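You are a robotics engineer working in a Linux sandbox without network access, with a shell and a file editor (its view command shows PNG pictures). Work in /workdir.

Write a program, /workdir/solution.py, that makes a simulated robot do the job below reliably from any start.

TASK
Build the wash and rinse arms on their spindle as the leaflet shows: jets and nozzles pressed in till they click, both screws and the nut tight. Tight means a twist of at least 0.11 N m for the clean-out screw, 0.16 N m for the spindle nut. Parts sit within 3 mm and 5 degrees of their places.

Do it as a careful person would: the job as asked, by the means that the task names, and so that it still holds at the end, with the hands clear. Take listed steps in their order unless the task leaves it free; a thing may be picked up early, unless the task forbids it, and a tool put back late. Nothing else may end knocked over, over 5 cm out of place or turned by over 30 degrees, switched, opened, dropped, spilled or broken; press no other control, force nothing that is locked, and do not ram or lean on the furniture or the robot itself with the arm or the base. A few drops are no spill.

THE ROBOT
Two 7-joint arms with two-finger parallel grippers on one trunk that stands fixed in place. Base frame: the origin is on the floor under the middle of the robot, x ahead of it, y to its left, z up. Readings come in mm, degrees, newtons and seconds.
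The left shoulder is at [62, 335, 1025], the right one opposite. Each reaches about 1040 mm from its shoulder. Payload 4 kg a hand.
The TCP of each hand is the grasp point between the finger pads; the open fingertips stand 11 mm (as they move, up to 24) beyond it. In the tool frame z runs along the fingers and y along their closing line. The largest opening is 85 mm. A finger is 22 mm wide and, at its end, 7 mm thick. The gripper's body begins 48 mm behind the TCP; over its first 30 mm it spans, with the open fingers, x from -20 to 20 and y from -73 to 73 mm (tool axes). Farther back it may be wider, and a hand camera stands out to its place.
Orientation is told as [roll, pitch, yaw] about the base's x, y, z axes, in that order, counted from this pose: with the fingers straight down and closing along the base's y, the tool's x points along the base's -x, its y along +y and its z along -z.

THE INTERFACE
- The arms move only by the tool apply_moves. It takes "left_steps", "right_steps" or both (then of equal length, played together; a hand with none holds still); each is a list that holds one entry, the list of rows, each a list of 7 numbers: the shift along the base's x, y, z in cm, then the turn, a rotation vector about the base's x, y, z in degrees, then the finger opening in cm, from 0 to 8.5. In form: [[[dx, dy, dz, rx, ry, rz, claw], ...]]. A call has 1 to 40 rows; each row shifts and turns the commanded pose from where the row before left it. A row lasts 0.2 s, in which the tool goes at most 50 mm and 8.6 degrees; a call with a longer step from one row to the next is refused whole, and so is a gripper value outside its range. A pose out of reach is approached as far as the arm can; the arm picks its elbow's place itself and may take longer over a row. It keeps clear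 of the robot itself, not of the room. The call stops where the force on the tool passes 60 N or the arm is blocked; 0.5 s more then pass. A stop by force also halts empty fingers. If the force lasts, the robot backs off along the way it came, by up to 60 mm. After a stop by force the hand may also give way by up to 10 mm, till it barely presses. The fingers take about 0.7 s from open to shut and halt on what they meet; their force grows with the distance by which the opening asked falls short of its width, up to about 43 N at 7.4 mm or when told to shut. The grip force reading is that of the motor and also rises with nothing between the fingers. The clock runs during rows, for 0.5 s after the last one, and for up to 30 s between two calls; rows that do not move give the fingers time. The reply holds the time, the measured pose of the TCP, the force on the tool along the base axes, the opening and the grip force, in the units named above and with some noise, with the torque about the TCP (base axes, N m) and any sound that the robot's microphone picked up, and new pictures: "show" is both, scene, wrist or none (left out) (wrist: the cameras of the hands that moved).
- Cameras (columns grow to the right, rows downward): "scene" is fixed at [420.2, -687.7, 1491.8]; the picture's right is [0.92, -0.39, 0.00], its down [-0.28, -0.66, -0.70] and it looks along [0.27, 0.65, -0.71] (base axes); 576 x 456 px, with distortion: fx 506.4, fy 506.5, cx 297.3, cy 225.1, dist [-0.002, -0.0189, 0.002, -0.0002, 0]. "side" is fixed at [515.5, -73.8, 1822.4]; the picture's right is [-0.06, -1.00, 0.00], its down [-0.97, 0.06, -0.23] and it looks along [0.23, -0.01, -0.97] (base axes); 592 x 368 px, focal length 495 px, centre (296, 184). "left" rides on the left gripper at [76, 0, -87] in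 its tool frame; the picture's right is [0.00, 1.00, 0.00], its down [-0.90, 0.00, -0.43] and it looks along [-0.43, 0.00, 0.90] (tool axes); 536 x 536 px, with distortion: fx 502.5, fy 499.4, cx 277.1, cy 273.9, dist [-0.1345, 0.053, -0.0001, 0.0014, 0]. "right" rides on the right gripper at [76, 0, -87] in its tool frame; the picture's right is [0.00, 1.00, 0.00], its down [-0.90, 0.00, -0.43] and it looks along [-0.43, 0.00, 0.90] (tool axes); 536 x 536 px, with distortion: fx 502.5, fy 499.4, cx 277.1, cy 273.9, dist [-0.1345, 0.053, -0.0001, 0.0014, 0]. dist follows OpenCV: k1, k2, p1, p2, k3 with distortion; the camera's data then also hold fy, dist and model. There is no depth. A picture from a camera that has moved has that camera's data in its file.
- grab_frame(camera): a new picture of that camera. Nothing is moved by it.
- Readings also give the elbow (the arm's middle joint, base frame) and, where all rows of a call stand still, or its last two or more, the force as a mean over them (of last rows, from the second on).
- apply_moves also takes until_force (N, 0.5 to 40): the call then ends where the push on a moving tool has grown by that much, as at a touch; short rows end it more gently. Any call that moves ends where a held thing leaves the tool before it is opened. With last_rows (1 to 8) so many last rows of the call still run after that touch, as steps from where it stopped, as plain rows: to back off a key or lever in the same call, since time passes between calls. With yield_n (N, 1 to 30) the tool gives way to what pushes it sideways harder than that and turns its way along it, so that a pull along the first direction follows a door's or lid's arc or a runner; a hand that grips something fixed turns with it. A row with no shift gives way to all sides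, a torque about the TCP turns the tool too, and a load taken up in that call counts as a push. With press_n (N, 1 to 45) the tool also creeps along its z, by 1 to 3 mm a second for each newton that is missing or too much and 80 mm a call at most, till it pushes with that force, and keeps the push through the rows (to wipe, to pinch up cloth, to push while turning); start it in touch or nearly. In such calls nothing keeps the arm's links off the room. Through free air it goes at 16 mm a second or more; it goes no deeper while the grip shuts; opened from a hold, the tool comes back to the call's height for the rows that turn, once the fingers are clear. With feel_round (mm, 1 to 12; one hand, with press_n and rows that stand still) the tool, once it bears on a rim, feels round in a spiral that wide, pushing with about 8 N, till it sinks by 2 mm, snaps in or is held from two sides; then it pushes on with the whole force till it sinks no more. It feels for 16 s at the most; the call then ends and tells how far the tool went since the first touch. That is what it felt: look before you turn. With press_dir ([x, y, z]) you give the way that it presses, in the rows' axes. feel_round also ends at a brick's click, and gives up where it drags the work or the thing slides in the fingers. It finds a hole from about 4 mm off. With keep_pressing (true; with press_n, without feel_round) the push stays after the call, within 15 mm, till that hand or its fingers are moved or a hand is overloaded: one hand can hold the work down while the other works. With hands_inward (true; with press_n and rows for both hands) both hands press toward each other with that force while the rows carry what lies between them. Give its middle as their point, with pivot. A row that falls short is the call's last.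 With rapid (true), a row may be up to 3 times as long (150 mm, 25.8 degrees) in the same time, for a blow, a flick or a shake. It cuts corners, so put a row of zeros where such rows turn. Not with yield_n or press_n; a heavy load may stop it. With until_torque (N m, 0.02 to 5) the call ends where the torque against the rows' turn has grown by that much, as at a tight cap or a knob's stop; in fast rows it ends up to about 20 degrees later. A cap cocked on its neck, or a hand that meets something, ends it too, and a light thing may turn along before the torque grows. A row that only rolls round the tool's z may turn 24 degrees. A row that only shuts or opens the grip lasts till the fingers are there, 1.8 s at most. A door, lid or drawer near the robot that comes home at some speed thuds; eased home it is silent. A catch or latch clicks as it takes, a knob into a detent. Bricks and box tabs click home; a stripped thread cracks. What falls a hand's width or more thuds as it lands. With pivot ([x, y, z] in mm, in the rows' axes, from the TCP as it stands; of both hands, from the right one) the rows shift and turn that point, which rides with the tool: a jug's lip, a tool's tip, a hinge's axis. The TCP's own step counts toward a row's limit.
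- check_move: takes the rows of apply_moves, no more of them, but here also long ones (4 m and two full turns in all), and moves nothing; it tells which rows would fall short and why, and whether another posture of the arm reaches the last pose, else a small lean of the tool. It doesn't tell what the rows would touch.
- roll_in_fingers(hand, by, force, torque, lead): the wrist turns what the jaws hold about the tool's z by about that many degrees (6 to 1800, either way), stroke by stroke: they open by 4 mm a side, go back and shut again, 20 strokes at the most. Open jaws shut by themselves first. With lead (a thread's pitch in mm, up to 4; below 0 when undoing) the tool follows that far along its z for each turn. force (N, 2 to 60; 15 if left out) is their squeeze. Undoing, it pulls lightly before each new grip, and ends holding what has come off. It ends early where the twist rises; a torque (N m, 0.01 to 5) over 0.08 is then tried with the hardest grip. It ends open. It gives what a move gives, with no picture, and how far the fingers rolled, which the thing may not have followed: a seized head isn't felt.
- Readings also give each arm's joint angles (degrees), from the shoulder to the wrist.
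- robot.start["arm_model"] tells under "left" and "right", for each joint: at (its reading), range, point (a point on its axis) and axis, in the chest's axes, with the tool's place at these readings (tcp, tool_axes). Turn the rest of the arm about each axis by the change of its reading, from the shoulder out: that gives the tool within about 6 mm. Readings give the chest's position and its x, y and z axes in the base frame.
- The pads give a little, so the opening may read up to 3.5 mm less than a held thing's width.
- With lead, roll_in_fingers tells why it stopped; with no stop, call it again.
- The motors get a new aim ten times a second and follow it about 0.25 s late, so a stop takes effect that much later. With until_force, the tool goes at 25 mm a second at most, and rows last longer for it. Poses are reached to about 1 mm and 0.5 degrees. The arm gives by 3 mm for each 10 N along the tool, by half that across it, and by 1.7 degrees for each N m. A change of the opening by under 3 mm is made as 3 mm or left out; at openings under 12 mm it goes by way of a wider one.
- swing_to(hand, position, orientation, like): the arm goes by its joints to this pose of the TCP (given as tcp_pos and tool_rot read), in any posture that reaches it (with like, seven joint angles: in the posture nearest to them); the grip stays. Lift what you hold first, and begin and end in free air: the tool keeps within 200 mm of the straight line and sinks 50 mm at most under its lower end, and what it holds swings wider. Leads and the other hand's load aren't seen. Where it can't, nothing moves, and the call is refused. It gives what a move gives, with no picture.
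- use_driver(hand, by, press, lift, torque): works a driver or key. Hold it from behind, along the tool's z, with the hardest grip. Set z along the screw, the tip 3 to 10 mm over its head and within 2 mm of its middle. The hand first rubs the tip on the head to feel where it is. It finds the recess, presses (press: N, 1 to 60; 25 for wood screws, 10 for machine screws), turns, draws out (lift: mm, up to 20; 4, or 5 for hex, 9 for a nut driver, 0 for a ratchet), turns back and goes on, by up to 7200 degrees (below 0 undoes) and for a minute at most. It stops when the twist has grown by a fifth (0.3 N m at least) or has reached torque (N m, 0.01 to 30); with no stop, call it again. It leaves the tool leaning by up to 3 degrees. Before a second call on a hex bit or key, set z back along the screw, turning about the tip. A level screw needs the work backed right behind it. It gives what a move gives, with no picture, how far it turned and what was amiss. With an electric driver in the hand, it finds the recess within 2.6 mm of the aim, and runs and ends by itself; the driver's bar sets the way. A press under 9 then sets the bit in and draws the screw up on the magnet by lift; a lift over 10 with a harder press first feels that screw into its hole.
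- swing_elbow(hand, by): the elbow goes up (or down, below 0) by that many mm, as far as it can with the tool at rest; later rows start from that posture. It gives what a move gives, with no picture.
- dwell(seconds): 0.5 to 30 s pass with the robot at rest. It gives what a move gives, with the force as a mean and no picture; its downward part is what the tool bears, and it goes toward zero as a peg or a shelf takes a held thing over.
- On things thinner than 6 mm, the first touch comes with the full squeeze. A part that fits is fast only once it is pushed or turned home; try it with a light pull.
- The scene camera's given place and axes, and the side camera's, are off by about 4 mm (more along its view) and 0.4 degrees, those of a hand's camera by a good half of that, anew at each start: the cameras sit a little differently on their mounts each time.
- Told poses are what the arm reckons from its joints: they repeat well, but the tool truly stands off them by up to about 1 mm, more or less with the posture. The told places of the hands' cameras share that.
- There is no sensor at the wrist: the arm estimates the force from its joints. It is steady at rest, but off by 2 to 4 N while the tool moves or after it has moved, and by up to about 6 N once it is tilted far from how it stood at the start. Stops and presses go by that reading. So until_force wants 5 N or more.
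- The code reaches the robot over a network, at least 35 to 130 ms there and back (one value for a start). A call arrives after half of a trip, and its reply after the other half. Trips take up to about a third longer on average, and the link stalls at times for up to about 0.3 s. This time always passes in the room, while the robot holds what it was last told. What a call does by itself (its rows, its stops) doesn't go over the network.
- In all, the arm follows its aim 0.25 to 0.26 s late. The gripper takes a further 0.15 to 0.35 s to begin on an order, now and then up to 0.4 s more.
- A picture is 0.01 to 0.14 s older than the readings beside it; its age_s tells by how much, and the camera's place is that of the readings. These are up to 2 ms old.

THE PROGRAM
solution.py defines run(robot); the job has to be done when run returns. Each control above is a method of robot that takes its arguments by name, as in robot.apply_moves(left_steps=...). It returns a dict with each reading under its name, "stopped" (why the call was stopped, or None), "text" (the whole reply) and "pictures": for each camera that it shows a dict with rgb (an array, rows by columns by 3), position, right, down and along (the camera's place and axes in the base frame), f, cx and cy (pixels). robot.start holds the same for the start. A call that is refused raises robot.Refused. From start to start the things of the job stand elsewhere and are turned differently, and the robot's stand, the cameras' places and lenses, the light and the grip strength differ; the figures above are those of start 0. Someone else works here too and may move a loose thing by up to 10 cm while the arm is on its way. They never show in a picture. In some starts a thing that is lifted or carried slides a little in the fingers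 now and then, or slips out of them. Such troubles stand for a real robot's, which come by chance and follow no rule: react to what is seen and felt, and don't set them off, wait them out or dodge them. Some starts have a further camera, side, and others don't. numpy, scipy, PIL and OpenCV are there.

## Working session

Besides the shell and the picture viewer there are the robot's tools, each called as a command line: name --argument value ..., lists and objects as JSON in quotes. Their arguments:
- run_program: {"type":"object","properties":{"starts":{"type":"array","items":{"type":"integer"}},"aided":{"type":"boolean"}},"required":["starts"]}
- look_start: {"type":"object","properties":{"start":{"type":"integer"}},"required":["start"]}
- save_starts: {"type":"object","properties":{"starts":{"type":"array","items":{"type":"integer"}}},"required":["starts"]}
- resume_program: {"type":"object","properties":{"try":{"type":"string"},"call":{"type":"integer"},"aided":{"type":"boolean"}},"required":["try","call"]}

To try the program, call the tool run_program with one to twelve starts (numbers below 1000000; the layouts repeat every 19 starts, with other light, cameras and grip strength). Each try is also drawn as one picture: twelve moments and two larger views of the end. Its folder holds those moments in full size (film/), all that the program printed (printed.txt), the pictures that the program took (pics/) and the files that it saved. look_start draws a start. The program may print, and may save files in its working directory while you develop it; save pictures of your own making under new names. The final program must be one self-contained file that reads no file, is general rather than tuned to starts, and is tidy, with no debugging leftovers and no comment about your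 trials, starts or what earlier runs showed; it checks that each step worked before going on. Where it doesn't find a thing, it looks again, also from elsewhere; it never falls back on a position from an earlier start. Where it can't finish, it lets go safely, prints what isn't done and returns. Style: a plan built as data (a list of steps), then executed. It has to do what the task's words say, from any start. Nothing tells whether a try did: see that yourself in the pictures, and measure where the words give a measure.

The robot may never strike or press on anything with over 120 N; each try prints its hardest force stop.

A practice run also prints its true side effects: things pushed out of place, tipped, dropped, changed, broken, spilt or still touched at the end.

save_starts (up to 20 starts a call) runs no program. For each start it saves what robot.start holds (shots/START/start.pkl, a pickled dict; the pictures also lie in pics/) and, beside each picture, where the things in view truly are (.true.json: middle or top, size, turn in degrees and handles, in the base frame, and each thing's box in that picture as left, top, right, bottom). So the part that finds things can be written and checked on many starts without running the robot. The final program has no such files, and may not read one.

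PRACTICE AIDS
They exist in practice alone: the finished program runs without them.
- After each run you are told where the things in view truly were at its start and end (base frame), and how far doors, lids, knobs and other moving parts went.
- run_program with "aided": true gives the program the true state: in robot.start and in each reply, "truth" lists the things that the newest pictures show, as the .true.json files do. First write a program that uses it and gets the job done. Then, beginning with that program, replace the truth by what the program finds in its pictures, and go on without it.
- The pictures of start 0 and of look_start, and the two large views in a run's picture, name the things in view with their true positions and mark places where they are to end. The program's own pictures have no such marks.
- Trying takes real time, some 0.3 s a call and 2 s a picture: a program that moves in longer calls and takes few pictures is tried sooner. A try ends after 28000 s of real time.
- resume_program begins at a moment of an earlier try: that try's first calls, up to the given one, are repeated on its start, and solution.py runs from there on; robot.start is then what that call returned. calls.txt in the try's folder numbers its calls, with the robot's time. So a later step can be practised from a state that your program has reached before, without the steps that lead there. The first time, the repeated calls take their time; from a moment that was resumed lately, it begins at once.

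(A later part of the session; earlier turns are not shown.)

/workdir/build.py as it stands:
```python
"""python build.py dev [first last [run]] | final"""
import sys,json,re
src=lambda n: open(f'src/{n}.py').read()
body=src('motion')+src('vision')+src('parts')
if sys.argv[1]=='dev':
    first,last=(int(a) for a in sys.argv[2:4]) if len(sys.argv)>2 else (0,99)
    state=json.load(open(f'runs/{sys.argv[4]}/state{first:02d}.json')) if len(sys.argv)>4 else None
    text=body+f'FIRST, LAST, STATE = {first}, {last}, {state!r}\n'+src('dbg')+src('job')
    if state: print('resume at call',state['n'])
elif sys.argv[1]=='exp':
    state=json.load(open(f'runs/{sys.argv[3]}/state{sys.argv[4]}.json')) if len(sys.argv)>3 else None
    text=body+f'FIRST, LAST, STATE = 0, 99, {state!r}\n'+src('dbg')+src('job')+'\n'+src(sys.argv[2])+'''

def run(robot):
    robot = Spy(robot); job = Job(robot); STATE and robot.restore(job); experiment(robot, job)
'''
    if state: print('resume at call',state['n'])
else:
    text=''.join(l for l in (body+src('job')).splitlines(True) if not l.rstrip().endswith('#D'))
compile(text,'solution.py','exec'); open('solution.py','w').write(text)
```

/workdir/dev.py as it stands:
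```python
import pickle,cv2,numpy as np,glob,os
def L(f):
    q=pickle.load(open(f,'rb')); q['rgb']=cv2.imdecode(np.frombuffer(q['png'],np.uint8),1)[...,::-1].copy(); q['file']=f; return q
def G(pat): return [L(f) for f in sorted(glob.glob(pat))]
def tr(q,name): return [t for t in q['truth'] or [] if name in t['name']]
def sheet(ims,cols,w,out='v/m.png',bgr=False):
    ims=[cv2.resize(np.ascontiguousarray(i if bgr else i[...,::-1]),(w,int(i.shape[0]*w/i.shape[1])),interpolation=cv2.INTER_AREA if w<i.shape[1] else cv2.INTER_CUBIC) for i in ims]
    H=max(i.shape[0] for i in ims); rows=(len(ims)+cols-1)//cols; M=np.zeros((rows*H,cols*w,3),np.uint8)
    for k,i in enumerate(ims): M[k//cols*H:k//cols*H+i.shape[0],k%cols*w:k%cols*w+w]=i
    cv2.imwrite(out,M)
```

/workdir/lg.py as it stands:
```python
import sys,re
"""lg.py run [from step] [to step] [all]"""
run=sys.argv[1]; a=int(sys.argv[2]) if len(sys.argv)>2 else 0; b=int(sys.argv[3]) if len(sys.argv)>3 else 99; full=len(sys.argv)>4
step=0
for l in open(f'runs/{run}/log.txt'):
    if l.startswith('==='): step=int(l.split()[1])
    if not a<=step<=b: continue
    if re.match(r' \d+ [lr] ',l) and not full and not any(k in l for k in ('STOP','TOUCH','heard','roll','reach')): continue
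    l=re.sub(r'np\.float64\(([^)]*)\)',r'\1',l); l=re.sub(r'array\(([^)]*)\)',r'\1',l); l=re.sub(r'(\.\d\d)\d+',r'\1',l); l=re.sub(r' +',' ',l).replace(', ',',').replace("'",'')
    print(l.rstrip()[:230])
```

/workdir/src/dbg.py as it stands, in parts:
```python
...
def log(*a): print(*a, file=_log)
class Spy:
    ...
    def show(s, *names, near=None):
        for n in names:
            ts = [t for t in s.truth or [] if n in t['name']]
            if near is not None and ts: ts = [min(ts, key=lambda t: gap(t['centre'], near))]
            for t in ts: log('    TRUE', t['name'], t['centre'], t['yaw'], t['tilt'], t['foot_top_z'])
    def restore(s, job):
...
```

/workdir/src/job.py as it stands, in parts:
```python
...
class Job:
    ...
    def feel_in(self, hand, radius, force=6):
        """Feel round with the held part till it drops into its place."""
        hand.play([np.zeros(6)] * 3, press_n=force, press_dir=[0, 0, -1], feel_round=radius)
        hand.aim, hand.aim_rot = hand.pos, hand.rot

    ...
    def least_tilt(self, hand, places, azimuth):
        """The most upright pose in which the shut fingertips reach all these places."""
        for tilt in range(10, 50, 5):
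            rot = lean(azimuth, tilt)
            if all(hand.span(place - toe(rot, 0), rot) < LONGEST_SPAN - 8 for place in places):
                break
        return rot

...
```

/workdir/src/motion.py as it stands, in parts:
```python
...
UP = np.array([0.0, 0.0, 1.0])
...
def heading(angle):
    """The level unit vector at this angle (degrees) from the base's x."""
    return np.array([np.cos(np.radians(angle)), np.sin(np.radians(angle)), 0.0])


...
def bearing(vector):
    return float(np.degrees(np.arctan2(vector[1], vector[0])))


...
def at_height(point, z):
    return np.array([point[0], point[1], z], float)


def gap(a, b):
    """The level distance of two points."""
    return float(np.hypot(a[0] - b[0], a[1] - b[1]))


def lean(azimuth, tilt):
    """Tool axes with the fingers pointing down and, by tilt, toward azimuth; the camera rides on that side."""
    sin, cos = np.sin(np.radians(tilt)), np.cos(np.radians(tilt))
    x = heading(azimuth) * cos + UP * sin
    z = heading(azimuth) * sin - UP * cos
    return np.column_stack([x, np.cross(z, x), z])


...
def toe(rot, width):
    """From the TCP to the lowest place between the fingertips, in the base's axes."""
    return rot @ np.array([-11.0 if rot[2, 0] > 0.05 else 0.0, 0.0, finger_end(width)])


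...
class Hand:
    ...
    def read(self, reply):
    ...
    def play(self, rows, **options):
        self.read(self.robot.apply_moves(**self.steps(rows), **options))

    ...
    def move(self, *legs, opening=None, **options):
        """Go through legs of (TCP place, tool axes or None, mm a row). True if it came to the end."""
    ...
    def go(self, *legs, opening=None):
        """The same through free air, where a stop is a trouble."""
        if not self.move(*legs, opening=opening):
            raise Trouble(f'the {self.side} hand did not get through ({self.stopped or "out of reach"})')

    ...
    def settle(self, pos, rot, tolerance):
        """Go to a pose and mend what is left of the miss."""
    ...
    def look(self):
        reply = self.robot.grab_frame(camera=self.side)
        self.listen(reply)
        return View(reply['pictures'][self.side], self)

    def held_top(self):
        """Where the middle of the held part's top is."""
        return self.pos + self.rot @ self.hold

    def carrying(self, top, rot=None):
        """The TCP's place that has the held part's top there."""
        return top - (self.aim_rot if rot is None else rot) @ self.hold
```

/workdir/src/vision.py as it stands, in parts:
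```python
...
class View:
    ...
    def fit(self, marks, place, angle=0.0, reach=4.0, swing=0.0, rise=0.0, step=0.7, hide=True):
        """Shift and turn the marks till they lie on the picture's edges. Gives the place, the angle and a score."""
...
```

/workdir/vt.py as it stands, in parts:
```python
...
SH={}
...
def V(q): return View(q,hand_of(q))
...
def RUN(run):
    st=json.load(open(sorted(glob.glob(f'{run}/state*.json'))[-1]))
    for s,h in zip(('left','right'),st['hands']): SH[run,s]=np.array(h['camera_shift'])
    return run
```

View /workdir/v/m.png

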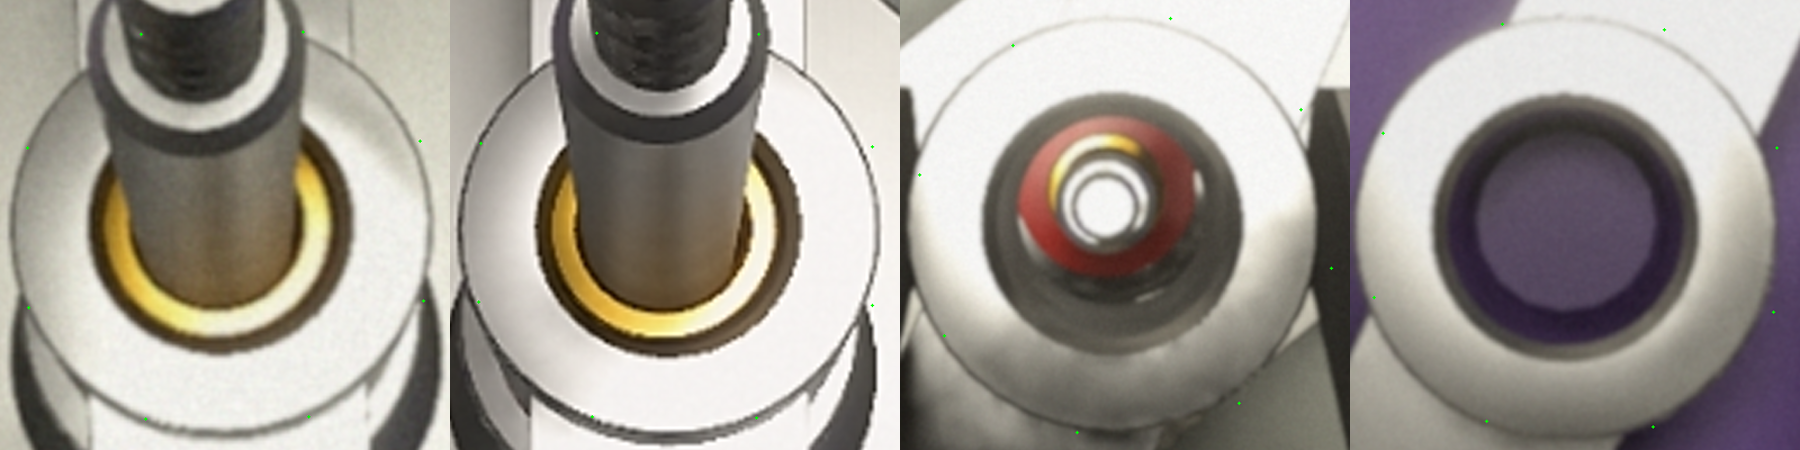

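```bash
cd /workdir && cat > src/e7.py <<'EOF'
MODE = 'slow'
def experiment(robot, job):
    hand = job.left
    hand.opening = 0
    hand.aim, hand.aim_rot = hand.pos, hand.rot
    rot = lean(bearing(hand.rot[:, 0]), 35)
    p0 = np.array([725.2, -83.4, 880.4])
    hand.move((p0 + UP * 3, rot, 10))
    for dx, dy in ((0.4, -0.2), (1.2, -0.7), (-1.2, 0.7), (0.7, 1.2), (-0.7, -1.2), (2, -1.2), (-2, 1.2), (1.2, 2), (-1.2, -2)):
        p = p0 + [dx, dy, 0]
        hand.settle(p, rot, 0.3)
        hand.look(); log('TRY', dx, dy); robot.show('wash arm', 'bush')
        if MODE == 'slow':
            ok = hand.move((p - UP * 14, None, 1), until_force=5)
        else:
            ok = hand.move(*[(p - UP * k * 0.7 + heading(k * 72) * 1.5, None, 9) for k in range(1, 20)], (p - UP * 14, None, 9), until_force=6)
        hand.look(); log('DOWN', ok); robot.show('wash arm', 'bush')
        hand.move((at_height(hand.aim, p0[2] + 2), None, 4))
EOF
python build.py exp e7
```

```text
(no output)
```

resume_program --try "030_start307" --call 61 --aided true

```text
start 307: the program ran to its end; ended at 167 s after 57 calls; force stops 0; side effects: wash arms wash is still touched; picture: runs/036_start307/film.png
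truly, at the start (base frame, mm): spindle stand middle [729.0, -85.0, 820.0], turned -83.0 degrees; thrust washer middle [658.0, 345.0, 752.0], turned -90.0 degrees; bearing bush middle [657.0, 287.0, 765.0], turned -90.0 degrees; wash arm middle [811.0, 232.0, 764.0], turned -90.0 degrees; arm spacer middle [657.0, 233.0, 759.0], turned -90.0 degrees; rinse arm middle [737.0, 233.0, 760.0], turned -90.0 degrees; top washer middle [657.0, 179.0, 752.0], turned -90.0 degrees; clean-out screw middle [790.0, -420.0, 765.0], turned -90.0 degrees; clean-out screw middle [725.0, -420.0, 765.0], turned -90.0 degrees; wash jet middle [790.0, -265.0, 759.0], turned -90.0 degrees; wash jet middle [790.0, -315.0, 759.0], turned -90.0 degrees; wash jet middle [790.0, -365.0, 759.0], turned -90.0 degrees; wash jet middle [725.0, -265.0, 759.0], turned -90.0 degrees; wash jet middle [725.0, -315.0, 759.0], turned -90.0 degrees; wash jet middle [725.0, -365.0, 759.0], turned -90.0 degrees; rinse nozzle middle [660.0, -265.0, 758.0], turned -90.0 degrees
truly, at the end (base frame, mm): spindle stand middle [729.0, -85.0, 820.0], turned -83.0 degrees; thrust washer middle [729.0, -85.0, 790.0], turned -123.0 degrees; bearing bush middle [728.0, -85.0, 812.0], turned -120.0 degrees; wash arm middle [729.0, -89.0, 854.0], turned -57.0 degrees; arm spacer middle [657.0, 233.0, 759.0], turned -90.0 degrees; rinse arm middle [737.0, 233.0, 760.0], turned -90.0 degrees; top washer middle [657.0, 179.0, 752.0], turned -90.0 degrees; clean-out screw middle [790.0, -420.0, 765.0], turned -90.0 degrees; clean-out screw middle [725.0, -420.0, 765.0], turned -90.0 degrees; wash jet middle [790.0, -265.0, 759.0], turned -90.0 degrees; wash jet middle [790.0, -315.0, 759.0], turned -90.0 degrees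; wash jet middle [790.0, -365.0, 759.0], turned -90.0 degrees; wash jet middle [725.0, -265.0, 759.0], turned -90.0 degrees; wash jet middle [725.0, -315.0, 759.0], turned -90.0 degrees; wash jet middle [725.0, -365.0, 759.0], turned -90.0 degrees; rinse nozzle middle [660.0, -265.0, 758.0], turned -90.0 degrees
```

```bash
cd /workdir && python lg.py 036_start307 0 99 | cut -c1-200
```

```text
TRY 0.4 -0.2
 TRUE wash arm [731.0,-87.0,852.0] -57.0 0 [835.0,869.0]
 TRUE bearing bush [729.0,-85.0,812.0] -123.0 0 [795.0,829.0]
 4 l 14 {until_force: 5} [726.1,-83.2,873.1] [0.1,35.0,147.9] F[0.1,-0.3,-0.7] Tz0.19 w43.7 t108.8/9 TOUCH
DOWN False
 TRUE wash arm [731.0,-86.0,845.0] -57.0 1 [828.0,863.0]
 TRUE bearing bush [729.0,-85.0,812.0] -123.0 0 [795.0,829.0]
TRY 1.2 -0.7
 TRUE wash arm [731.0,-87.0,852.0] -57.0 1 [835.0,870.0]
 TRUE bearing bush [729.0,-85.0,812.0] -123.0 0 [795.0,829.0]
 12 l 15 {until_force: 5} [726.8,-84.4,873.4] [-0.3,35.0,147.7] F[2.8,-1.5,-0.7] Tz0.39 w43.7 t117.4/21 TOUCH
DOWN False
 TRUE wash arm [732.0,-87.0,845.0] -57.0 1 [828.0,863.0]
 TRUE bearing bush [729.0,-85.0,812.0] -123.0 1 [795.0,829.0]
TRY -1.2 0.7
 TRUE wash arm [729.0,-86.0,852.0] -57.0 1 [834.0,870.0]
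 TRUE bearing bush [729.0,-85.0,812.0] -123.0 0 [795.0,829.0]
DOWN True
 TRUE wash arm [729.0,-86.0,838.0] -57.0 1 [820.0,855.0]
 TRUE bearing bush [729.0,-85.0,812.0] -123.0 0 [795.0,829.0]
TRY 0.7 1.2
 TRUE wash arm [731.0,-85.0,853.0] -56.0 1 [834.0,871.0]
 TRUE bearing bush [729.0,-85.0,812.0] -122.0 0 [795.0,829.0]
 22 l 14 {until_force: 5} [725.5,-81.8,871.7] [0.0,34.8,148.2] F[2.5,-0.9,-3.6] Tz0.19 w43.7 t129.5/41 TOUCH
DOWN False
 TRUE wash arm [730.0,-85.0,844.0] -57.0 1 [825.0,862.0]
 TRUE bearing bush [729.0,-85.0,812.0] -121.0 0 [795.0,829.0]
TRY -0.7 -1.2
 TRUE wash arm [729.0,-88.0,852.0] -57.0 1 [834.0,871.0]
 TRUE bearing bush [729.0,-85.0,812.0] -121.0 0 [795.0,829.0]
 27 l 14 {until_force: 5} [725.1,-84.6,873.3] [0.0,34.8,147.7] F[2.5,-1.4,0.3] Tz0.25 w43.7 t134.9/51 TOUCH
DOWN False
 TRUE wash arm [730.0,-88.0,846.0] -57.0 1 [827.0,864.0]
 TRUE bearing bush [729.0,-85.0,812.0] -121.0 0 [795.0,829.0]
TRY 2 -1.2
 TRUE wash arm [732.0,-87.0,852.0] -56.0 1 [834.0,870.0]
 TRUE bearing bush [729.0,-85.0,812.0] -121.0 0 [795.0,829.0]
 35 l 14 {until_force: 5} [727.8,-84.1,873.3] [0.0,35.0,148.2] F[1.8,-0.2,-1.3] Tz0.15 w43.7 t143.1/65 TOUCH
DOWN False
 TRUE wash arm [732.0,-87.0,845.0] -56.0 1 [828.0,863.0]
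 TRUE bearing bush [729.0,-85.0,812.0] -121.0 0 [795.0,829.0]
TRY -2 1.2
 TRUE wash arm [728.0,-86.0,852.0] -57.0 1 [834.0,870.0]
 TRUE bearing bush [729.0,-85.0,812.0] -121.0 0 [795.0,829.0]
DOWN True
 TRUE wash arm [728.0,-86.0,838.0] -57.0 1 [820.0,856.0]
 TRUE bearing bush [728.0,-85.0,812.0] -121.0 0 [795.0,829.0]
TRY 1.2 2
 TRUE wash arm [731.0,-84.0,853.0] -57.0 1 [835.0,870.0]
 TRUE bearing bush [728.0,-85.0,812.0] -120.0 0 [795.0,829.0]
 49 l 15 {until_force: 5} [726.3,-81.7,873.1] [0.0,35.0,147.8] F[1.4,-3.0,0.8] Tz0.44 w43.7 t159.1/93 TOUCH
DOWN False
 TRUE wash arm [731.0,-85.0,845.0] -57.0 1 [827.0,863.0]
 TRUE bearing bush [728.0,-85.0,812.0] -120.0 0 [795.0,829.0]
TRY -1.2 -2
 TRUE wash arm [729.0,-88.0,852.0] -57.0 1 [835.0,870.0]
 TRUE bearing bush [728.0,-85.0,812.0] -120.0 0 [795.0,829.0]
 55 l 15 {until_force: 5} [724.5,-85.2,873.4] [-0.1,35.0,147.7] F[1.6,-0.9,-1.8] Tz0.19 w43.7 t165.7/103 TOUCH
DOWN False
 TRUE wash arm [729.0,-88.0,846.0] -57.0 1 [827.0,864.0]
 TRUE bearing bush [728.0,-85.0,812.0] -120.0 0 [795.0,829.0]
```

```bash
cd /workdir && cat > src/e7.py <<'EOF'
def experiment(robot, job):
    hand = job.left
    hand.opening = 0
    hand.aim, hand.aim_rot = hand.pos, hand.rot
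    rot = lean(bearing(hand.rot[:, 0]), 35)
    p0 = np.array([723.8, -82.0, 880.4])
    hand.move((p0 + UP * 3, rot, 10))
    for a, r in zip((-40, 80, 200, 20, 140, 260), (2.2, 2.2, 2.2, 2.8, 2.8, 2.8)):
        p = p0 + heading(a) * r
        hand.settle(p, rot, 0.3)
        hand.look(); log('TRY', a, r); robot.show('wash arm', 'bush')
        ok = hand.move((p - UP * 14, None, 1), until_force=5)
        if not ok:
            job.feel_in(hand, 3)
        hand.look(); log('DOWN', ok); robot.show('wash arm', 'bush')
        hand.move((at_height(hand.aim, p0[2] + 2), None, 4))
EOF
python build.py exp e7
```

```text
(no output)
```

resume_program --try "030_start307" --call 61 --aided true

```text
start 307: the program ran to its end; ended at 237 s after 55 calls; force stops 0; side effects: wash arms wash is still touched; picture: runs/037_start307/film.png
truly, at the start (base frame, mm): spindle stand middle [729.0, -85.0, 820.0], turned -83.0 degrees; thrust washer middle [658.0, 345.0, 752.0], turned -90.0 degrees; bearing bush middle [657.0, 287.0, 765.0], turned -90.0 degrees; wash arm middle [811.0, 232.0, 764.0], turned -90.0 degrees; arm spacer middle [657.0, 233.0, 759.0], turned -90.0 degrees; rinse arm middle [737.0, 233.0, 760.0], turned -90.0 degrees; top washer middle [657.0, 179.0, 752.0], turned -90.0 degrees; clean-out screw middle [790.0, -420.0, 765.0], turned -90.0 degrees; clean-out screw middle [725.0, -420.0, 765.0], turned -90.0 degrees; wash jet middle [790.0, -265.0, 759.0], turned -90.0 degrees; wash jet middle [790.0, -315.0, 759.0], turned -90.0 degrees; wash jet middle [790.0, -365.0, 759.0], turned -90.0 degrees; wash jet middle [725.0, -265.0, 759.0], turned -90.0 degrees; wash jet middle [725.0, -315.0, 759.0], turned -90.0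 degrees; wash jet middle [725.0, -365.0, 759.0], turned -90.0 degrees; rinse nozzle middle [660.0, -265.0, 758.0], turned -90.0 degrees
truly, at the end (base frame, mm): spindle stand middle [729.0, -85.0, 820.0], turned -83.0 degrees; thrust washer middle [729.0, -85.0, 790.0], turned -122.0 degrees; bearing bush middle [729.0, -85.0, 831.0], turned -119.0 degrees; wash arm middle [729.0, -85.0, 854.0], turned -47.0 degrees; arm spacer middle [657.0, 233.0, 759.0], turned -90.0 degrees; rinse arm middle [737.0, 233.0, 760.0], turned -90.0 degrees; top washer middle [657.0, 179.0, 752.0], turned -90.0 degrees; clean-out screw middle [790.0, -420.0, 765.0], turned -90.0 degrees; clean-out screw middle [725.0, -420.0, 765.0], turned -90.0 degrees; wash jet middle [790.0, -265.0, 759.0], turned -90.0 degrees; wash jet middle [790.0, -315.0, 759.0], turned -90.0 degrees; wash jet middle [790.0, -365.0, 759.0], turned -90.0 degrees; wash jet middle [725.0, -265.0, 759.0], turned -90.0 degrees; wash jet middle [725.0, -315.0, 759.0], turned -90.0 degrees; wash jet middle [725.0, -365.0, 759.0], turned -90.0 degrees; rinse nozzle middle [660.0, -265.0, 758.0], turned -90.0 degrees
```

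```bash
cd /workdir && python lg.py 037_start307 0 99 all | grep -vE "^ [0-9]+ l [0-9]+ \[" | cut -c1-220
```

```text
TRY -40 2.2
 TRUE wash arm [730.0,-86.0,852.0] -57.0 0 [835.0,869.0]
 TRUE bearing bush [729.0,-85.0,812.0] -123.0 0 [795.0,829.0]
 7 l 14 {until_force: 5} [726.0,-83.3,873.4] [-0.3,34.9,147.7] F[1.7,-1.7,-2.0] Tz0.21 w43.7 t111.3/12 TOUCH
 8 l 3 {press_n: 6,press_dir: [0,0,-1],feel_round: 3} [725.3,-83.8,867.2] [-1.1,34.9,147.7] F[0.6,-0.5,-0.5] Tz0.33 w43.7 t123.2/40 the left tool went since the first touch: [-0.5,-0.7,-6.2] STOP or is held from two side
DOWN False
 TRUE wash arm [730.0,-86.0,839.0] -55.0 4 [813.0,865.0]
 TRUE bearing bush [729.0,-85.0,812.0] -122.0 0 [795.0,829.0]
TRY 80 2.2
 TRUE wash arm [728.0,-85.0,854.0] -56.0 2 [833.0,874.0]
 TRUE bearing bush [729.0,-85.0,826.0] -123.0 2 [809.0,844.0]
 16 l 14 {until_force: 5} [724.2,-81.6,874.6] [0.1,35.3,147.9] F[1.1,-2.3,-2.5] Tz0.13 w43.7 t131.0/58 TOUCH
 17 l 3 {press_n: 6,press_dir: [0,0,-1],feel_round: 3} [725.6,-82.4,864.6] [0.6,35.9,147.4] F[3.9,3.1,2.3] Tz0.08 w42.8 t148.9/101 the left tool went since the first touch: [0.8,-0.3,-2.5]
DOWN False
 TRUE wash arm [729.0,-85.0,837.0] -51.0 5 [808.0,866.0]
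 TRUE bearing bush [728.0,-85.0,812.0] -121.0 0 [795.0,829.0]
TRY 200 2.2
 TRUE wash arm [727.0,-85.0,852.0] -47.0 2 [831.0,872.0]
 TRUE bearing bush [729.0,-85.0,827.0] -117.0 2 [809.0,844.0]
 25 l 14 {until_force: 5} [722.2,-82.2,876.7] [-0.2,34.6,148.9] F[4.4,-3.0,-1.7] Tz0.16 w42.8 t156.5/118 TOUCH
 26 l 3 {press_n: 6,press_dir: [0,0,-1],feel_round: 3} [724.8,-83.4,864.4] [-0.4,34.7,148.5] F[2.3,1.5,4.5] Tz0.12 w42.5 t174.8/167 the left tool went since the first touch: [2.2,-1.4,-1.2]
DOWN False
 TRUE wash arm [729.0,-86.0,836.0] -47.0 2 [814.0,858.0]
 TRUE bearing bush [729.0,-85.0,812.0] -118.0 0 [795.0,829.0]
TRY 20 2.8
 TRUE wash arm [730.0,-85.0,851.0] -48.0 2 [830.0,872.0]
 TRUE bearing bush [729.0,-85.0,827.0] -119.0 0 [810.0,844.0]
 34 l 14 {until_force: 5} [725.1,-82.5,866.7] [0.3,35.0,147.9] F[1.2,-1.8,-1.0] Tz0.33 w42.5 t184.2/189 TOUCH
 35 l 3 {press_n: 6,press_dir: [0,0,-1],feel_round: 3} [723.4,-82.0,864.1] [0.1,35.9,147.8] F[4.9,-2.5,0.5] Tz0.15 w42.5 t190.1/204 the left tool went since the first touch: [-1.6,0.4,-0.2] STOP or is held from two sides
DOWN False
 TRUE wash arm [728.0,-85.0,836.0] -48.0 1 [817.0,856.0]
 TRUE bearing bush [728.0,-85.0,812.0] -119.0 0 [795.0,829.0]
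TRY 140 2.8
 TRUE wash arm [728.0,-85.0,854.0] -47.0 0 [837.0,871.0]
 TRUE bearing bush [729.0,-85.0,830.0] -118.0 2 [813.0,847.0]
 43 l 14 {until_force: 5} [722.9,-81.2,878.1] [0.1,35.5,148.1] F[3.8,-2.4,-4.3] Tz0.14 w42.5 t197.7/220 TOUCH
 44 l 3 {press_n: 6,press_dir: [0,0,-1],feel_round: 3} [723.9,-82.9,863.6] [-0.5,35.6,147.3] F[4.6,2.7,3.9] Tz0.04 w42.5 t216.2/273 the left tool went since the first touch: [1.1,-1.6,-0.7]
DOWN False
 TRUE wash arm [729.0,-86.0,836.0] -48.0 1 [817.0,854.0]
 TRUE bearing bush [729.0,-85.0,812.0] -119.0 1 [795.0,829.0]
TRY 260 2.8
 TRUE wash arm [729.0,-86.0,852.0] -47.0 2 [832.0,873.0]
 TRUE bearing bush [728.0,-85.0,829.0] -119.0 1 [812.0,846.0]
 52 l 14 {until_force: 5} [724.1,-83.3,876.2] [-0.8,34.6,147.7] F[3.9,-1.8,-2.9] Tz0.29 w42.5 t223.9/292 TOUCH
 53 l 3 {press_n: 6,press_dir: [0,0,-1],feel_round: 3} [723.6,-81.7,863.6] [-0.1,35.0,148.0] F[2.3,-0.7,0.0] Tz0.06 w42.5 t235.6/323 the left tool went since the first touch: [-0.8,1.6,-0.2] STOP or is held from two side
DOWN False
 TRUE wash arm [728.0,-85.0,835.0] -47.0 1 [817.0,854.0]
 TRUE bearing bush [728.0,-85.0,812.0] -119.0 0 [795.0,829.0]
```

```bash
cd /workdir && cat > x.py <<'EOF'
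from vt import *
import re,time,collections
parts={p.name:p for p in globals().copy().values() if isinstance(p,Part)}
res=collections.defaultdict(list)
for run in sorted(glob.glob('runs/030_start*')):
    RUN(run); n=0; lines=open(run+'/log.txt').read().split('\n'); last=0
    files=sorted(glob.glob(run+'/p*.pkl')); nums=[int(os.path.basename(f)[1:].split('_')[0]) for f in files]
    for l in lines:
        m=re.match(r' (\d+) [lr] ',l)
        if m: last=int(m.group(1))
        m=re.match(r'held (.*) shift \[(.*?)\] ([\d.]+) \[(.*)\]',l)
        if m and last+1 in nums:
            part=parts[m.group(1)]; top=np.array(m.group(4).split(),float); q=L(files[nums.index(last+1)]); v=V(q)
            ts=[t for t in tr(q,part.name) if gap(t['centre'],top)<8 and abs(t['foot_top_z'][1]-top[2])<12]
            t0=time.time(); p,_,s=v.fit(part.rims,top,reach=3,rise=6,step=0.6); dt=time.time()-t0
            tz=ts[0]['centre'][2]+part.height/2 if ts else np.nan
            res[part.name].append((run[-3:],last+1,float(m.group(3)),s,*(p-top),tz-top[2],dt))
for k,r in res.items():
    a=np.array([x[2:] for x in r]); d=a[:,4]-a[:,5]
    print(k,len(r),'score %.2f->%.2f'%(a[:,0].mean(),a[:,1].mean()),'dz mean %.1f sd %.1f'%(a[:,4].mean(),a[:,4].std()),'err vs truth mean %.1f sd %.1f'%(np.nanmean(d),np.nanstd(d)),'t %.2f'%a[:,6].mean())
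    for x in r:
        if abs(x[6]-np.median(a[:,4]))>1.8 or abs(x[7]-np.nanmedian(a[:,5]))>1.8: print('    ',x[0],x[1],np.round(x[2:8],2))
EOF
python x.py 2>&1 | grep -v Warn | head -120
```

```text
  print(k,len(r),'score %.2f->%.2f'%(a[:,0].mean(),a[:,1].mean()),'dz mean %.1f sd %.1f'%(a[:,4].mean(),a[:,4].std()),'err vs truth mean %.1f sd %.1f'%(np.nanmean(d),np.nanstd(d)),'t %.2f'%a[:,6].mean())
  var = nanvar(a, axis=axis, dtype=dtype, out=out, ddof=ddof,
  if abs(x[6]-np.median(a[:,4]))>1.8 or abs(x[7]-np.nanmedian(a[:,5]))>1.8: print('    ',x[0],x[1],np.round(x[2:8],2))
thrust washer 20 score 0.58->0.60 dz mean -0.9 sd 0.5 err vs truth mean -0.6 sd 0.5 t 0.02
bearing bush 16 score 0.60->0.60 dz mean 1.6 sd 2.4 err vs truth mean 1.7 sd 2.2 t 0.02
     300 46 [ 0.59  0.62 -0.24  0.1   3.19 -0.7 ]
     301 42 [ 0.63  0.66  0.46 -0.24  3.79  0.2 ]
     302 43 [ 0.63  0.64 -0.1   0.    4.99 -0.3 ]
     303 41 [ 0.58  0.56  0.6  -0.14  4.99  1.2 ]
     304 46 [ 0.61  0.62  0.6  -0.34  4.51  0.3 ]
     305 46 [0.59 0.64 0.6  0.   3.79 0.3 ]
     306 39 [ 0.6   0.59  0.34  0.   -2.62 -1.1 ]
     307 39 [ 0.54  0.56  0.1  -0.1  -1.99 -1.2 ]
     307 41 [ 0.55  0.48  0.26  0.1   3.19 -0.6 ]
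wash arm 24 score 0.50->0.55 dz mean -1.1 sd 1.3 err vs truth mean -0.5 sd 0.4 t 0.02
     300 63 [ 0.44  0.55 -0.26  0.26 -3.79 -3.1 ]
     303 61 [ 0.3   0.52 -0.46  0.46 -3.43 -2.9 ]
     307 58 [ 0.24  0.46  0.36 -0.5  -5.14 -4.1 ]
clean-out screw 28 score 0.38->0.41 dz mean 1.2 sd 2.7 err vs truth mean 1.1 sd 2.7 t 0.02
     300 87 [ 0.39  0.41 -1.13  0.31 -2.83 -0.4 ]
     300 89 [0.47 0.47 0.1  0.   0.19 0.3 ]
     300 126 [ 0.42  0.42 -0.46  0.   -0.96  0.7 ]
     301 85 [ 0.31  0.32 -0.67  0.14 -1.39  1.1 ]
     301 87 [0.41 0.48 2.66 1.1  4.99 1.3 ]
     301 124 [ 0.36  0.35 -1.2   0.36 -2.04 -0.9 ]
     301 126 [ 0.36  0.43  1.92  0.96  3.89 -0.3 ]
     303 84 [ 0.31  0.32 -0.46  0.1  -0.72  0.4 ]
     303 86 [0.39 0.42 2.64 1.44 4.58 0.2 ]
     303 125 [0.38 0.42 2.38 1.08 4.01 0.7 ]
     305 91 [ 0.31  0.33 -1.87  0.46 -2.81  0.4 ]
     305 130 [ 0.37  0.36 -1.97  0.7  -3.29  0.1 ]
     306 105 [0.39 0.44 2.06 0.86 4.03 0.2 ]
     306 142 [ 0.36  0.38 -3.34  0.36 -5.71 -0.4 ]
wash jet 86 score 0.51->0.51 dz mean 0.2 sd 1.1 err vs truth mean -0.2 sd 1.2 t 0.03
     300 153 [ 0.48  0.48 -0.5   0.1  -2.47 -0.1 ]
     300 155 [ 0.44  0.45 -0.46 -0.1  -2.28  0.3 ]
     300 179 [ 0.49  0.49 -0.5   0.   -2.47  1.2 ]
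     300 205 [ 0.48  0.48 -0.36  0.1  -1.99  0.4 ]
     300 242 [ 0.49  0.49 -0.46  0.   -1.97  0.5 ]
     300 244 [ 0.44  0.45 -0.5  -0.14 -3.31  0.2 ]
     300 271 [ 0.48  0.48 -0.36  0.   -1.58  0.9 ]
     300 295 [ 0.48  0.49 -0.5   0.   -2.47  0.8 ]
     300 297 [ 0.49  0.49 -0.36 -0.1  -1.68  0.  ]
     303 150 [0.49 0.49 0.5  0.   2.11 0.3 ]
     303 152 [0.5  0.49 1.1  0.5  4.51 0.8 ]
     303 246 [0.47 0.48 0.6  0.1  2.4  0.4 ]
     303 273 [ 0.47  0.48  0.5   0.    2.11 -0.4 ]
arm spacer 15 score 0.58->0.60 dz mean 0.8 sd 2.4 err vs truth mean 0.3 sd 0.5 t 0.02
     300 341 [0.39 0.54 0.6  0.6  7.01 6.8 ]
     300 343 [ 0.47  0.59 -0.46  0.    6.19  6.  ]
     302 298 [ 0.62  0.6  -0.1   0.05 -1.63 -1.2 ]
rinse arm 14 score 0.45->0.45 dz mean -1.3 sd 1.0 err vs truth mean -1.0 sd 0.9 t 0.02
     302 318 [ 0.41  0.39 -0.26  0.14 -3.19 -0.7 ]
     306 352 [ 0.39  0.34 -0.22  0.12 -3.79 -0.3 ]
rinse nozzle 65 score 0.46->0.45 dz mean 2.0 sd 2.3 err vs truth mean 1.8 sd 2.2 t 0.03
     300 389 [ 0.4   0.41 -0.6   0.   -1.9    nan]
     300 465 [ 0.39  0.42 -0.7   0.1  -2.33   nan]
     300 467 [ 0.38  0.33  1.44 -0.24  4.82   nan]
     300 484 [0.47 0.45 1.46 0.36 5.09  nan]
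     300 529 [0.39 0.41 1.94 0.34 6.19  nan]
     301 421 [0.49 0.59 1.54 0.46 6.31  nan]
     301 500 [ 0.55  0.55 -0.26  0.   -0.89   nan]
     302 348 [ 0.38  0.39 -0.26  0.   -0.79   nan]
     302 350 [0.35 0.31 1.1  0.14 3.43  nan]
     302 385 [ 0.41  0.41 -0.26  0.   -0.89   nan]
     302 453 [ 0.37  0.34  1.46  0.02  4.63 -0.1 ]
     302 493 [ 0.39  0.39 -0.86  0.   -2.59   nan]
     303 455 [0.48 0.48 1.1  0.36 3.43  nan]
     303 468 [0.54 0.59 1.54 0.6  5.57  nan]
     304 373 [0.44 0.42 1.2  0.34 3.89  nan]
     304 396 [0.42 0.38 1.8  0.46 6.05 0.5 ]
     304 398 [0.44 0.4  1.34 0.22 4.03 0.3 ]
     304 415 [0.42 0.42 0.34 0.1  1.61 5.5 ]
     304 462 [ 0.43  0.43 -1.01  0.14 -3.19   nan]
     304 464 [0.43 0.41 1.34 0.26 4.27  nan]
     304 481 [0.41 0.47 1.66 0.46 5.81  nan]
     304 502 [ 0.44  0.39  2.14 -0.7   7.01   nan]
     304 504 [0.43 0.4  1.1  0.36 3.43  nan]
     305 450 [ 0.49  0.48 -0.26  0.   -0.79   nan]
     305 493 [0.43 0.52 2.14 0.46 6.77  nan]
     306 411 [0.51 0.47 1.44 0.29 4.99 1.  ]
top washer 10 score 0.56->0.57 dz mean 0.1 sd 0.6 err vs truth mean 0.5 sd 0.4 t 0.02
spindle nut 10 score 0.36->0.60 dz mean -6.4 sd 0.9 err vs truth mean nan sd nan t 0.01
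     303 551 [ 0.3   0.5  -0.5   0.   -4.39   nan]
```

```bash
cd /workdir && cat > src/e8.py <<'EOF'
def experiment(robot, job):
    hand = job.right
    hand.aim, hand.aim_rot = hand.pos, hand.rot
    spot = np.array([803.65, -184.73, 884]) + heading(-63)
    rot = job.least_tilt(hand, [spot], bearing(hand.rot[:, 0]))
    hand.hold = toe(rot, 0) @ rot
    def start():
        hand.go((hand.carrying(spot + UP * 14, rot), rot, 10), opening=0)
        hand.move((hand.carrying(spot - UP * 2.7), None, 2))
    for direction in (None, [-0.25, -0.03, -1]):
        start()
        for force in (20, 30, 38, 45):
            extra = {} if direction is None else dict(press_dir=direction)
            hand.play([np.zeros(6)] * 12, press_n=force, keep_pressing=True, **extra)
            log('PRESS', direction, force, hand.force, (hand.held_top() - spot).round(1), hand.clicked, hand.reply['text'].replace('\n', '|')[-900:] if force == 45 else '')
            if hand.stopped: break
        hand.look(); robot.show('rinse arm')
        hand.aim, hand.aim_rot = hand.pos, hand.rot
        hand.move((hand.pos + UP * 15, None, 5))
        hand.move((hand.pos + UP * 10, None, 5))
EOF
python build.py exp e8 030_start305 26
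```

```text
resume at call 464
```

resume_program --try "030_start305" --call 496 --aided true

```text
start 305: the program ran to its end; ended at 960 s after 16 calls; force stops 0; side effects: wash arms rinse is still touched; picture: runs/038_start305/film.png
truly, at the start (base frame, mm): spindle stand middle [752.0, -86.0, 820.0], turned -55.0 degrees; thrust washer middle [613.0, 324.0, 752.0], turned -81.0 degrees; bearing bush middle [622.0, 267.0, 765.0], turned -81.0 degrees; wash arm middle [783.0, 237.0, 764.0], turned -81.0 degrees; arm spacer middle [631.0, 213.0, 759.0], turned -81.0 degrees; rinse arm middle [710.0, 226.0, 760.0], turned -81.0 degrees; top washer middle [639.0, 160.0, 752.0], turned -81.0 degrees; clean-out screw middle [790.0, -420.0, 765.0], turned -90.0 degrees; clean-out screw middle [725.0, -420.0, 765.0], turned -90.0 degrees; wash jet middle [790.0, -265.0, 759.0], turned -90.0 degrees; wash jet middle [790.0, -315.0, 759.0], turned -90.0 degrees; wash jet middle [790.0, -365.0, 759.0], turned -90.0 degrees; wash jet middle [725.0, -265.0, 759.0], turned -90.0 degrees; wash jet middle [725.0, -315.0, 759.0], turned -90.0 degrees; wash jet middle [725.0, -365.0, 759.0], turned -90.0 degrees; rinse nozzle middle [660.0, -265.0, 758.0], turned -90.0 degrees
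truly, at the end (base frame, mm): spindle stand middle [752.0, -86.0, 820.0], turned -55.0 degrees; thrust washer middle [752.0, -85.0, 790.0], turned -114.0 degrees; bearing bush middle [752.0, -85.0, 812.0], turned -111.0 degrees; wash arm middle [753.0, -85.0, 811.0], turned 16.0 degrees; arm spacer middle [752.0, -86.0, 840.0], turned -115.0 degrees; rinse arm middle [752.0, -86.0, 863.0], turned 116.0 degrees; top washer middle [639.0, 160.0, 752.0], turned -81.0 degrees; clean-out screw middle [874.0, -51.0, 827.0], turned 103.0 degrees; clean-out screw middle [631.0, -119.0, 827.0], turned -76.0 degrees; wash jet middle [683.0, -105.0, 824.0], turned -71.0 degrees; wash jet middle [710.0, -97.0, 824.0], turned -71.0 degrees; wash jet middle [656.0, -112.0, 824.0], turned -70.0 degrees; wash jet middle [849.0, -58.0, 824.0], turned 107.0 degrees; wash jet middle [795.0, -73.0, 824.0], turned 107.0 degrees; wash jet middle [822.0, -66.0, 824.0], turned 106.0 degrees; rinse nozzle middle [704.0, 15.0, 879.0], turned 101.0 degrees
```

```bash
cd /workdir; cut -c1-1200 runs/038_start305/log.txt
```

```text
 465 r 2  [808.9, -183.7, 924.6] [-0.3, 15.1, -168.6] F[1.1, -0.1, -1.3] Tz-0.03 w0.0 t929.0/3  
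 466 r 9  [809.6, -185.1, 913.5] [-0.2, 15.5, -168.8] F[1.7, -0.8, 5.8] Tz-0.04 w0.0 t931.4/11  
 467 r 12 {'press_n': 20, 'keep_pressing': True} [815.2, -183.7, 908.1] [-0.3, 16.1, -168.7] F[-3.1, -1.7, 20.3] Tz-0.03 w0.0 t934.4/22 right_still pressing with: 20 
PRESS None 20 [-3.1 -1.7 20.3] [ 7.3  1.3 -2.3] True 
 468 r 12 {'press_n': 30, 'keep_pressing': True} [831.9, -179.1, 841.1] [0.1, 15.3, -168.7] F[7.2, 2.0, 8.9] Tz-0.06 w0.0 t937.3/33 right_still pressing with: 30 
PRESS None 30 [7.2 2.  8.9] [ 23.7   5.7 -69.2] True 
 469 r 12 {'press_n': 38, 'keep_pressing': True} [846.7, -177.7, 808.4] [-0.1, 14.5, -168.3] F[-0.1, -0.5, 2.2] Tz0.03 w0.0 t940.8/46  STOP hand): the arm was blocked; the commanded pose is 
PRESS None 38 [-0.1 -0.5  2.2] [  38.1    7.  -101.9] True 
    TRUE rinse arm [752.0, -86.0, 863.0] 116.0 2 [847.0, 880.0]
 471 r 3  [848.6, -176.7, 821.9] [-0.1, 15.2, -168.5] F[2.2, -0.1, -0.9] Tz-0.02 w0.0 t942.0/51  
 472 r 2  [848.4, -177.4, 831.7] [-0.2, 15.2, -168.5] F[1.3, 0.0, -1.3] Tz0.03 w0.0 t943.0/55  
 473 r 11  [807.2, -185.7, 923.9] [-0.1, 15.2, -168.5] F[2.2, -0.4, -0.5] Tz0.03 w0.0 t945.8/64  
 474 r 9  [807.5, -184.8, 907.8] [-0.1, 15.2, -168.4] F[1.4, 0.2, -0.2] Tz0.02 w0.0 t948.1/72  
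 475 r 12 {'press_n': 20, 'keep_pressing': True, 'press_dir': [-0.2, -0.0, -1.0]} [806.6, -184.9, 904.9] [0.0, 16.5, -168.6] F[3.9, 0.6, 19.0] Tz0.07 w0.0 t951.1/83 right_still pressing with: 20 
PRESS [-0.25, -0.03, -1] 20 [ 3.9  0.6 19. ] [-1.1  0.  -5.5] True 
 476 r 12 {'press_n': 30, 'keep_pressing': True, 'press_dir': [-0.2, -0.0, -1.0]} [806.4, -184.9, 904.6] [0.1, 17.2, -168.7] F[4.9, 0.0, 29.0] Tz0.09 w0.0 t954.1/95 right_still pressing with: 30 
PRESS [-0.25, -0.03, -1] 30 [ 4.9  0.  29. ] [-1.   0.  -5.9] True 
 477 r 12 {'press_n': 38, 'keep_pressing': True, 'press_dir': [-0.2, -0.0, -1.0]} [806.7, -184.7, 905.3] [0.2, 17.8, -168.7] F[1.7, 0.1, 2.7] Tz-0.02 w0.0 t957.5/110  STOP hand): the arm was blocked; the commanded pose is 
PRESS [-0.25, -0.03, -1] 38 [1.7 0.1 2.7] [-0.4  0.2 -5.2] True 
    TRUE rinse arm [752.0, -86.0, 863.0] 116.0 2 [846.0, 881.0]
 479 r 3  [806.5, -184.7, 918.6] [0.1, 17.8, -168.8] F[2.2, -0.1, -1.9] Tz-0.06 w0.0 t958.8/116  
 480 r 2  [806.4, -184.9, 928.1] [0.1, 17.8, -168.8] F[1.0, 0.5, -0.4] Tz-0.15 w0.0 t959.8/119  
```

```bash
cd /workdir && ls runs/038_start305/*.pkl runs/030_start305/p5[01]*.pkl runs/030_start305/p49*.pkl | tr '\n' ' '; cat > x.py <<'EOF'
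from vt import *
RUN('runs/030_start305'); SH['runs/038_start305','right']=SH['runs/030_start305','right']
ims=[]
for f in ['runs/030_start305/p493_r_pressed.pkl']+sorted(glob.glob('runs/030_start305/p51*_r_done.pkl'))[:1]+sorted(glob.glob('runs/038_start305/*.pkl')):
    q=L(f); ims.append(q['rgb'])
sheet(ims,4,480)
EOF
python x.py; tail -20 runs/038_start305/calls.txt
```

```text
runs/030_start305/p493_r_pressed.pkl runs/030_start305/p494_r_held.pkl runs/030_start305/p510_r_done.pkl runs/038_start305/p470_r_.pkl runs/038_start305/p478_r_.pkl 493 924.8 s grab_frame
494 924.8 s grab_frame
495 926.9 s apply_moves
496 928.1 s apply_moves
497 929.0 s apply_moves
498 931.4 s apply_moves
499 934.4 s apply_moves
500 937.3 s apply_moves
501 940.8 s apply_moves
502 940.8 s grab_frame
503 942.0 s apply_moves
504 943.0 s apply_moves
505 945.8 s apply_moves
506 948.1 s apply_moves
507 951.1 s apply_moves
508 954.1 s apply_moves
509 957.5 s apply_moves
510 957.6 s grab_frame
511 958.8 s apply_moves
512 959.8 s apply_moves
```

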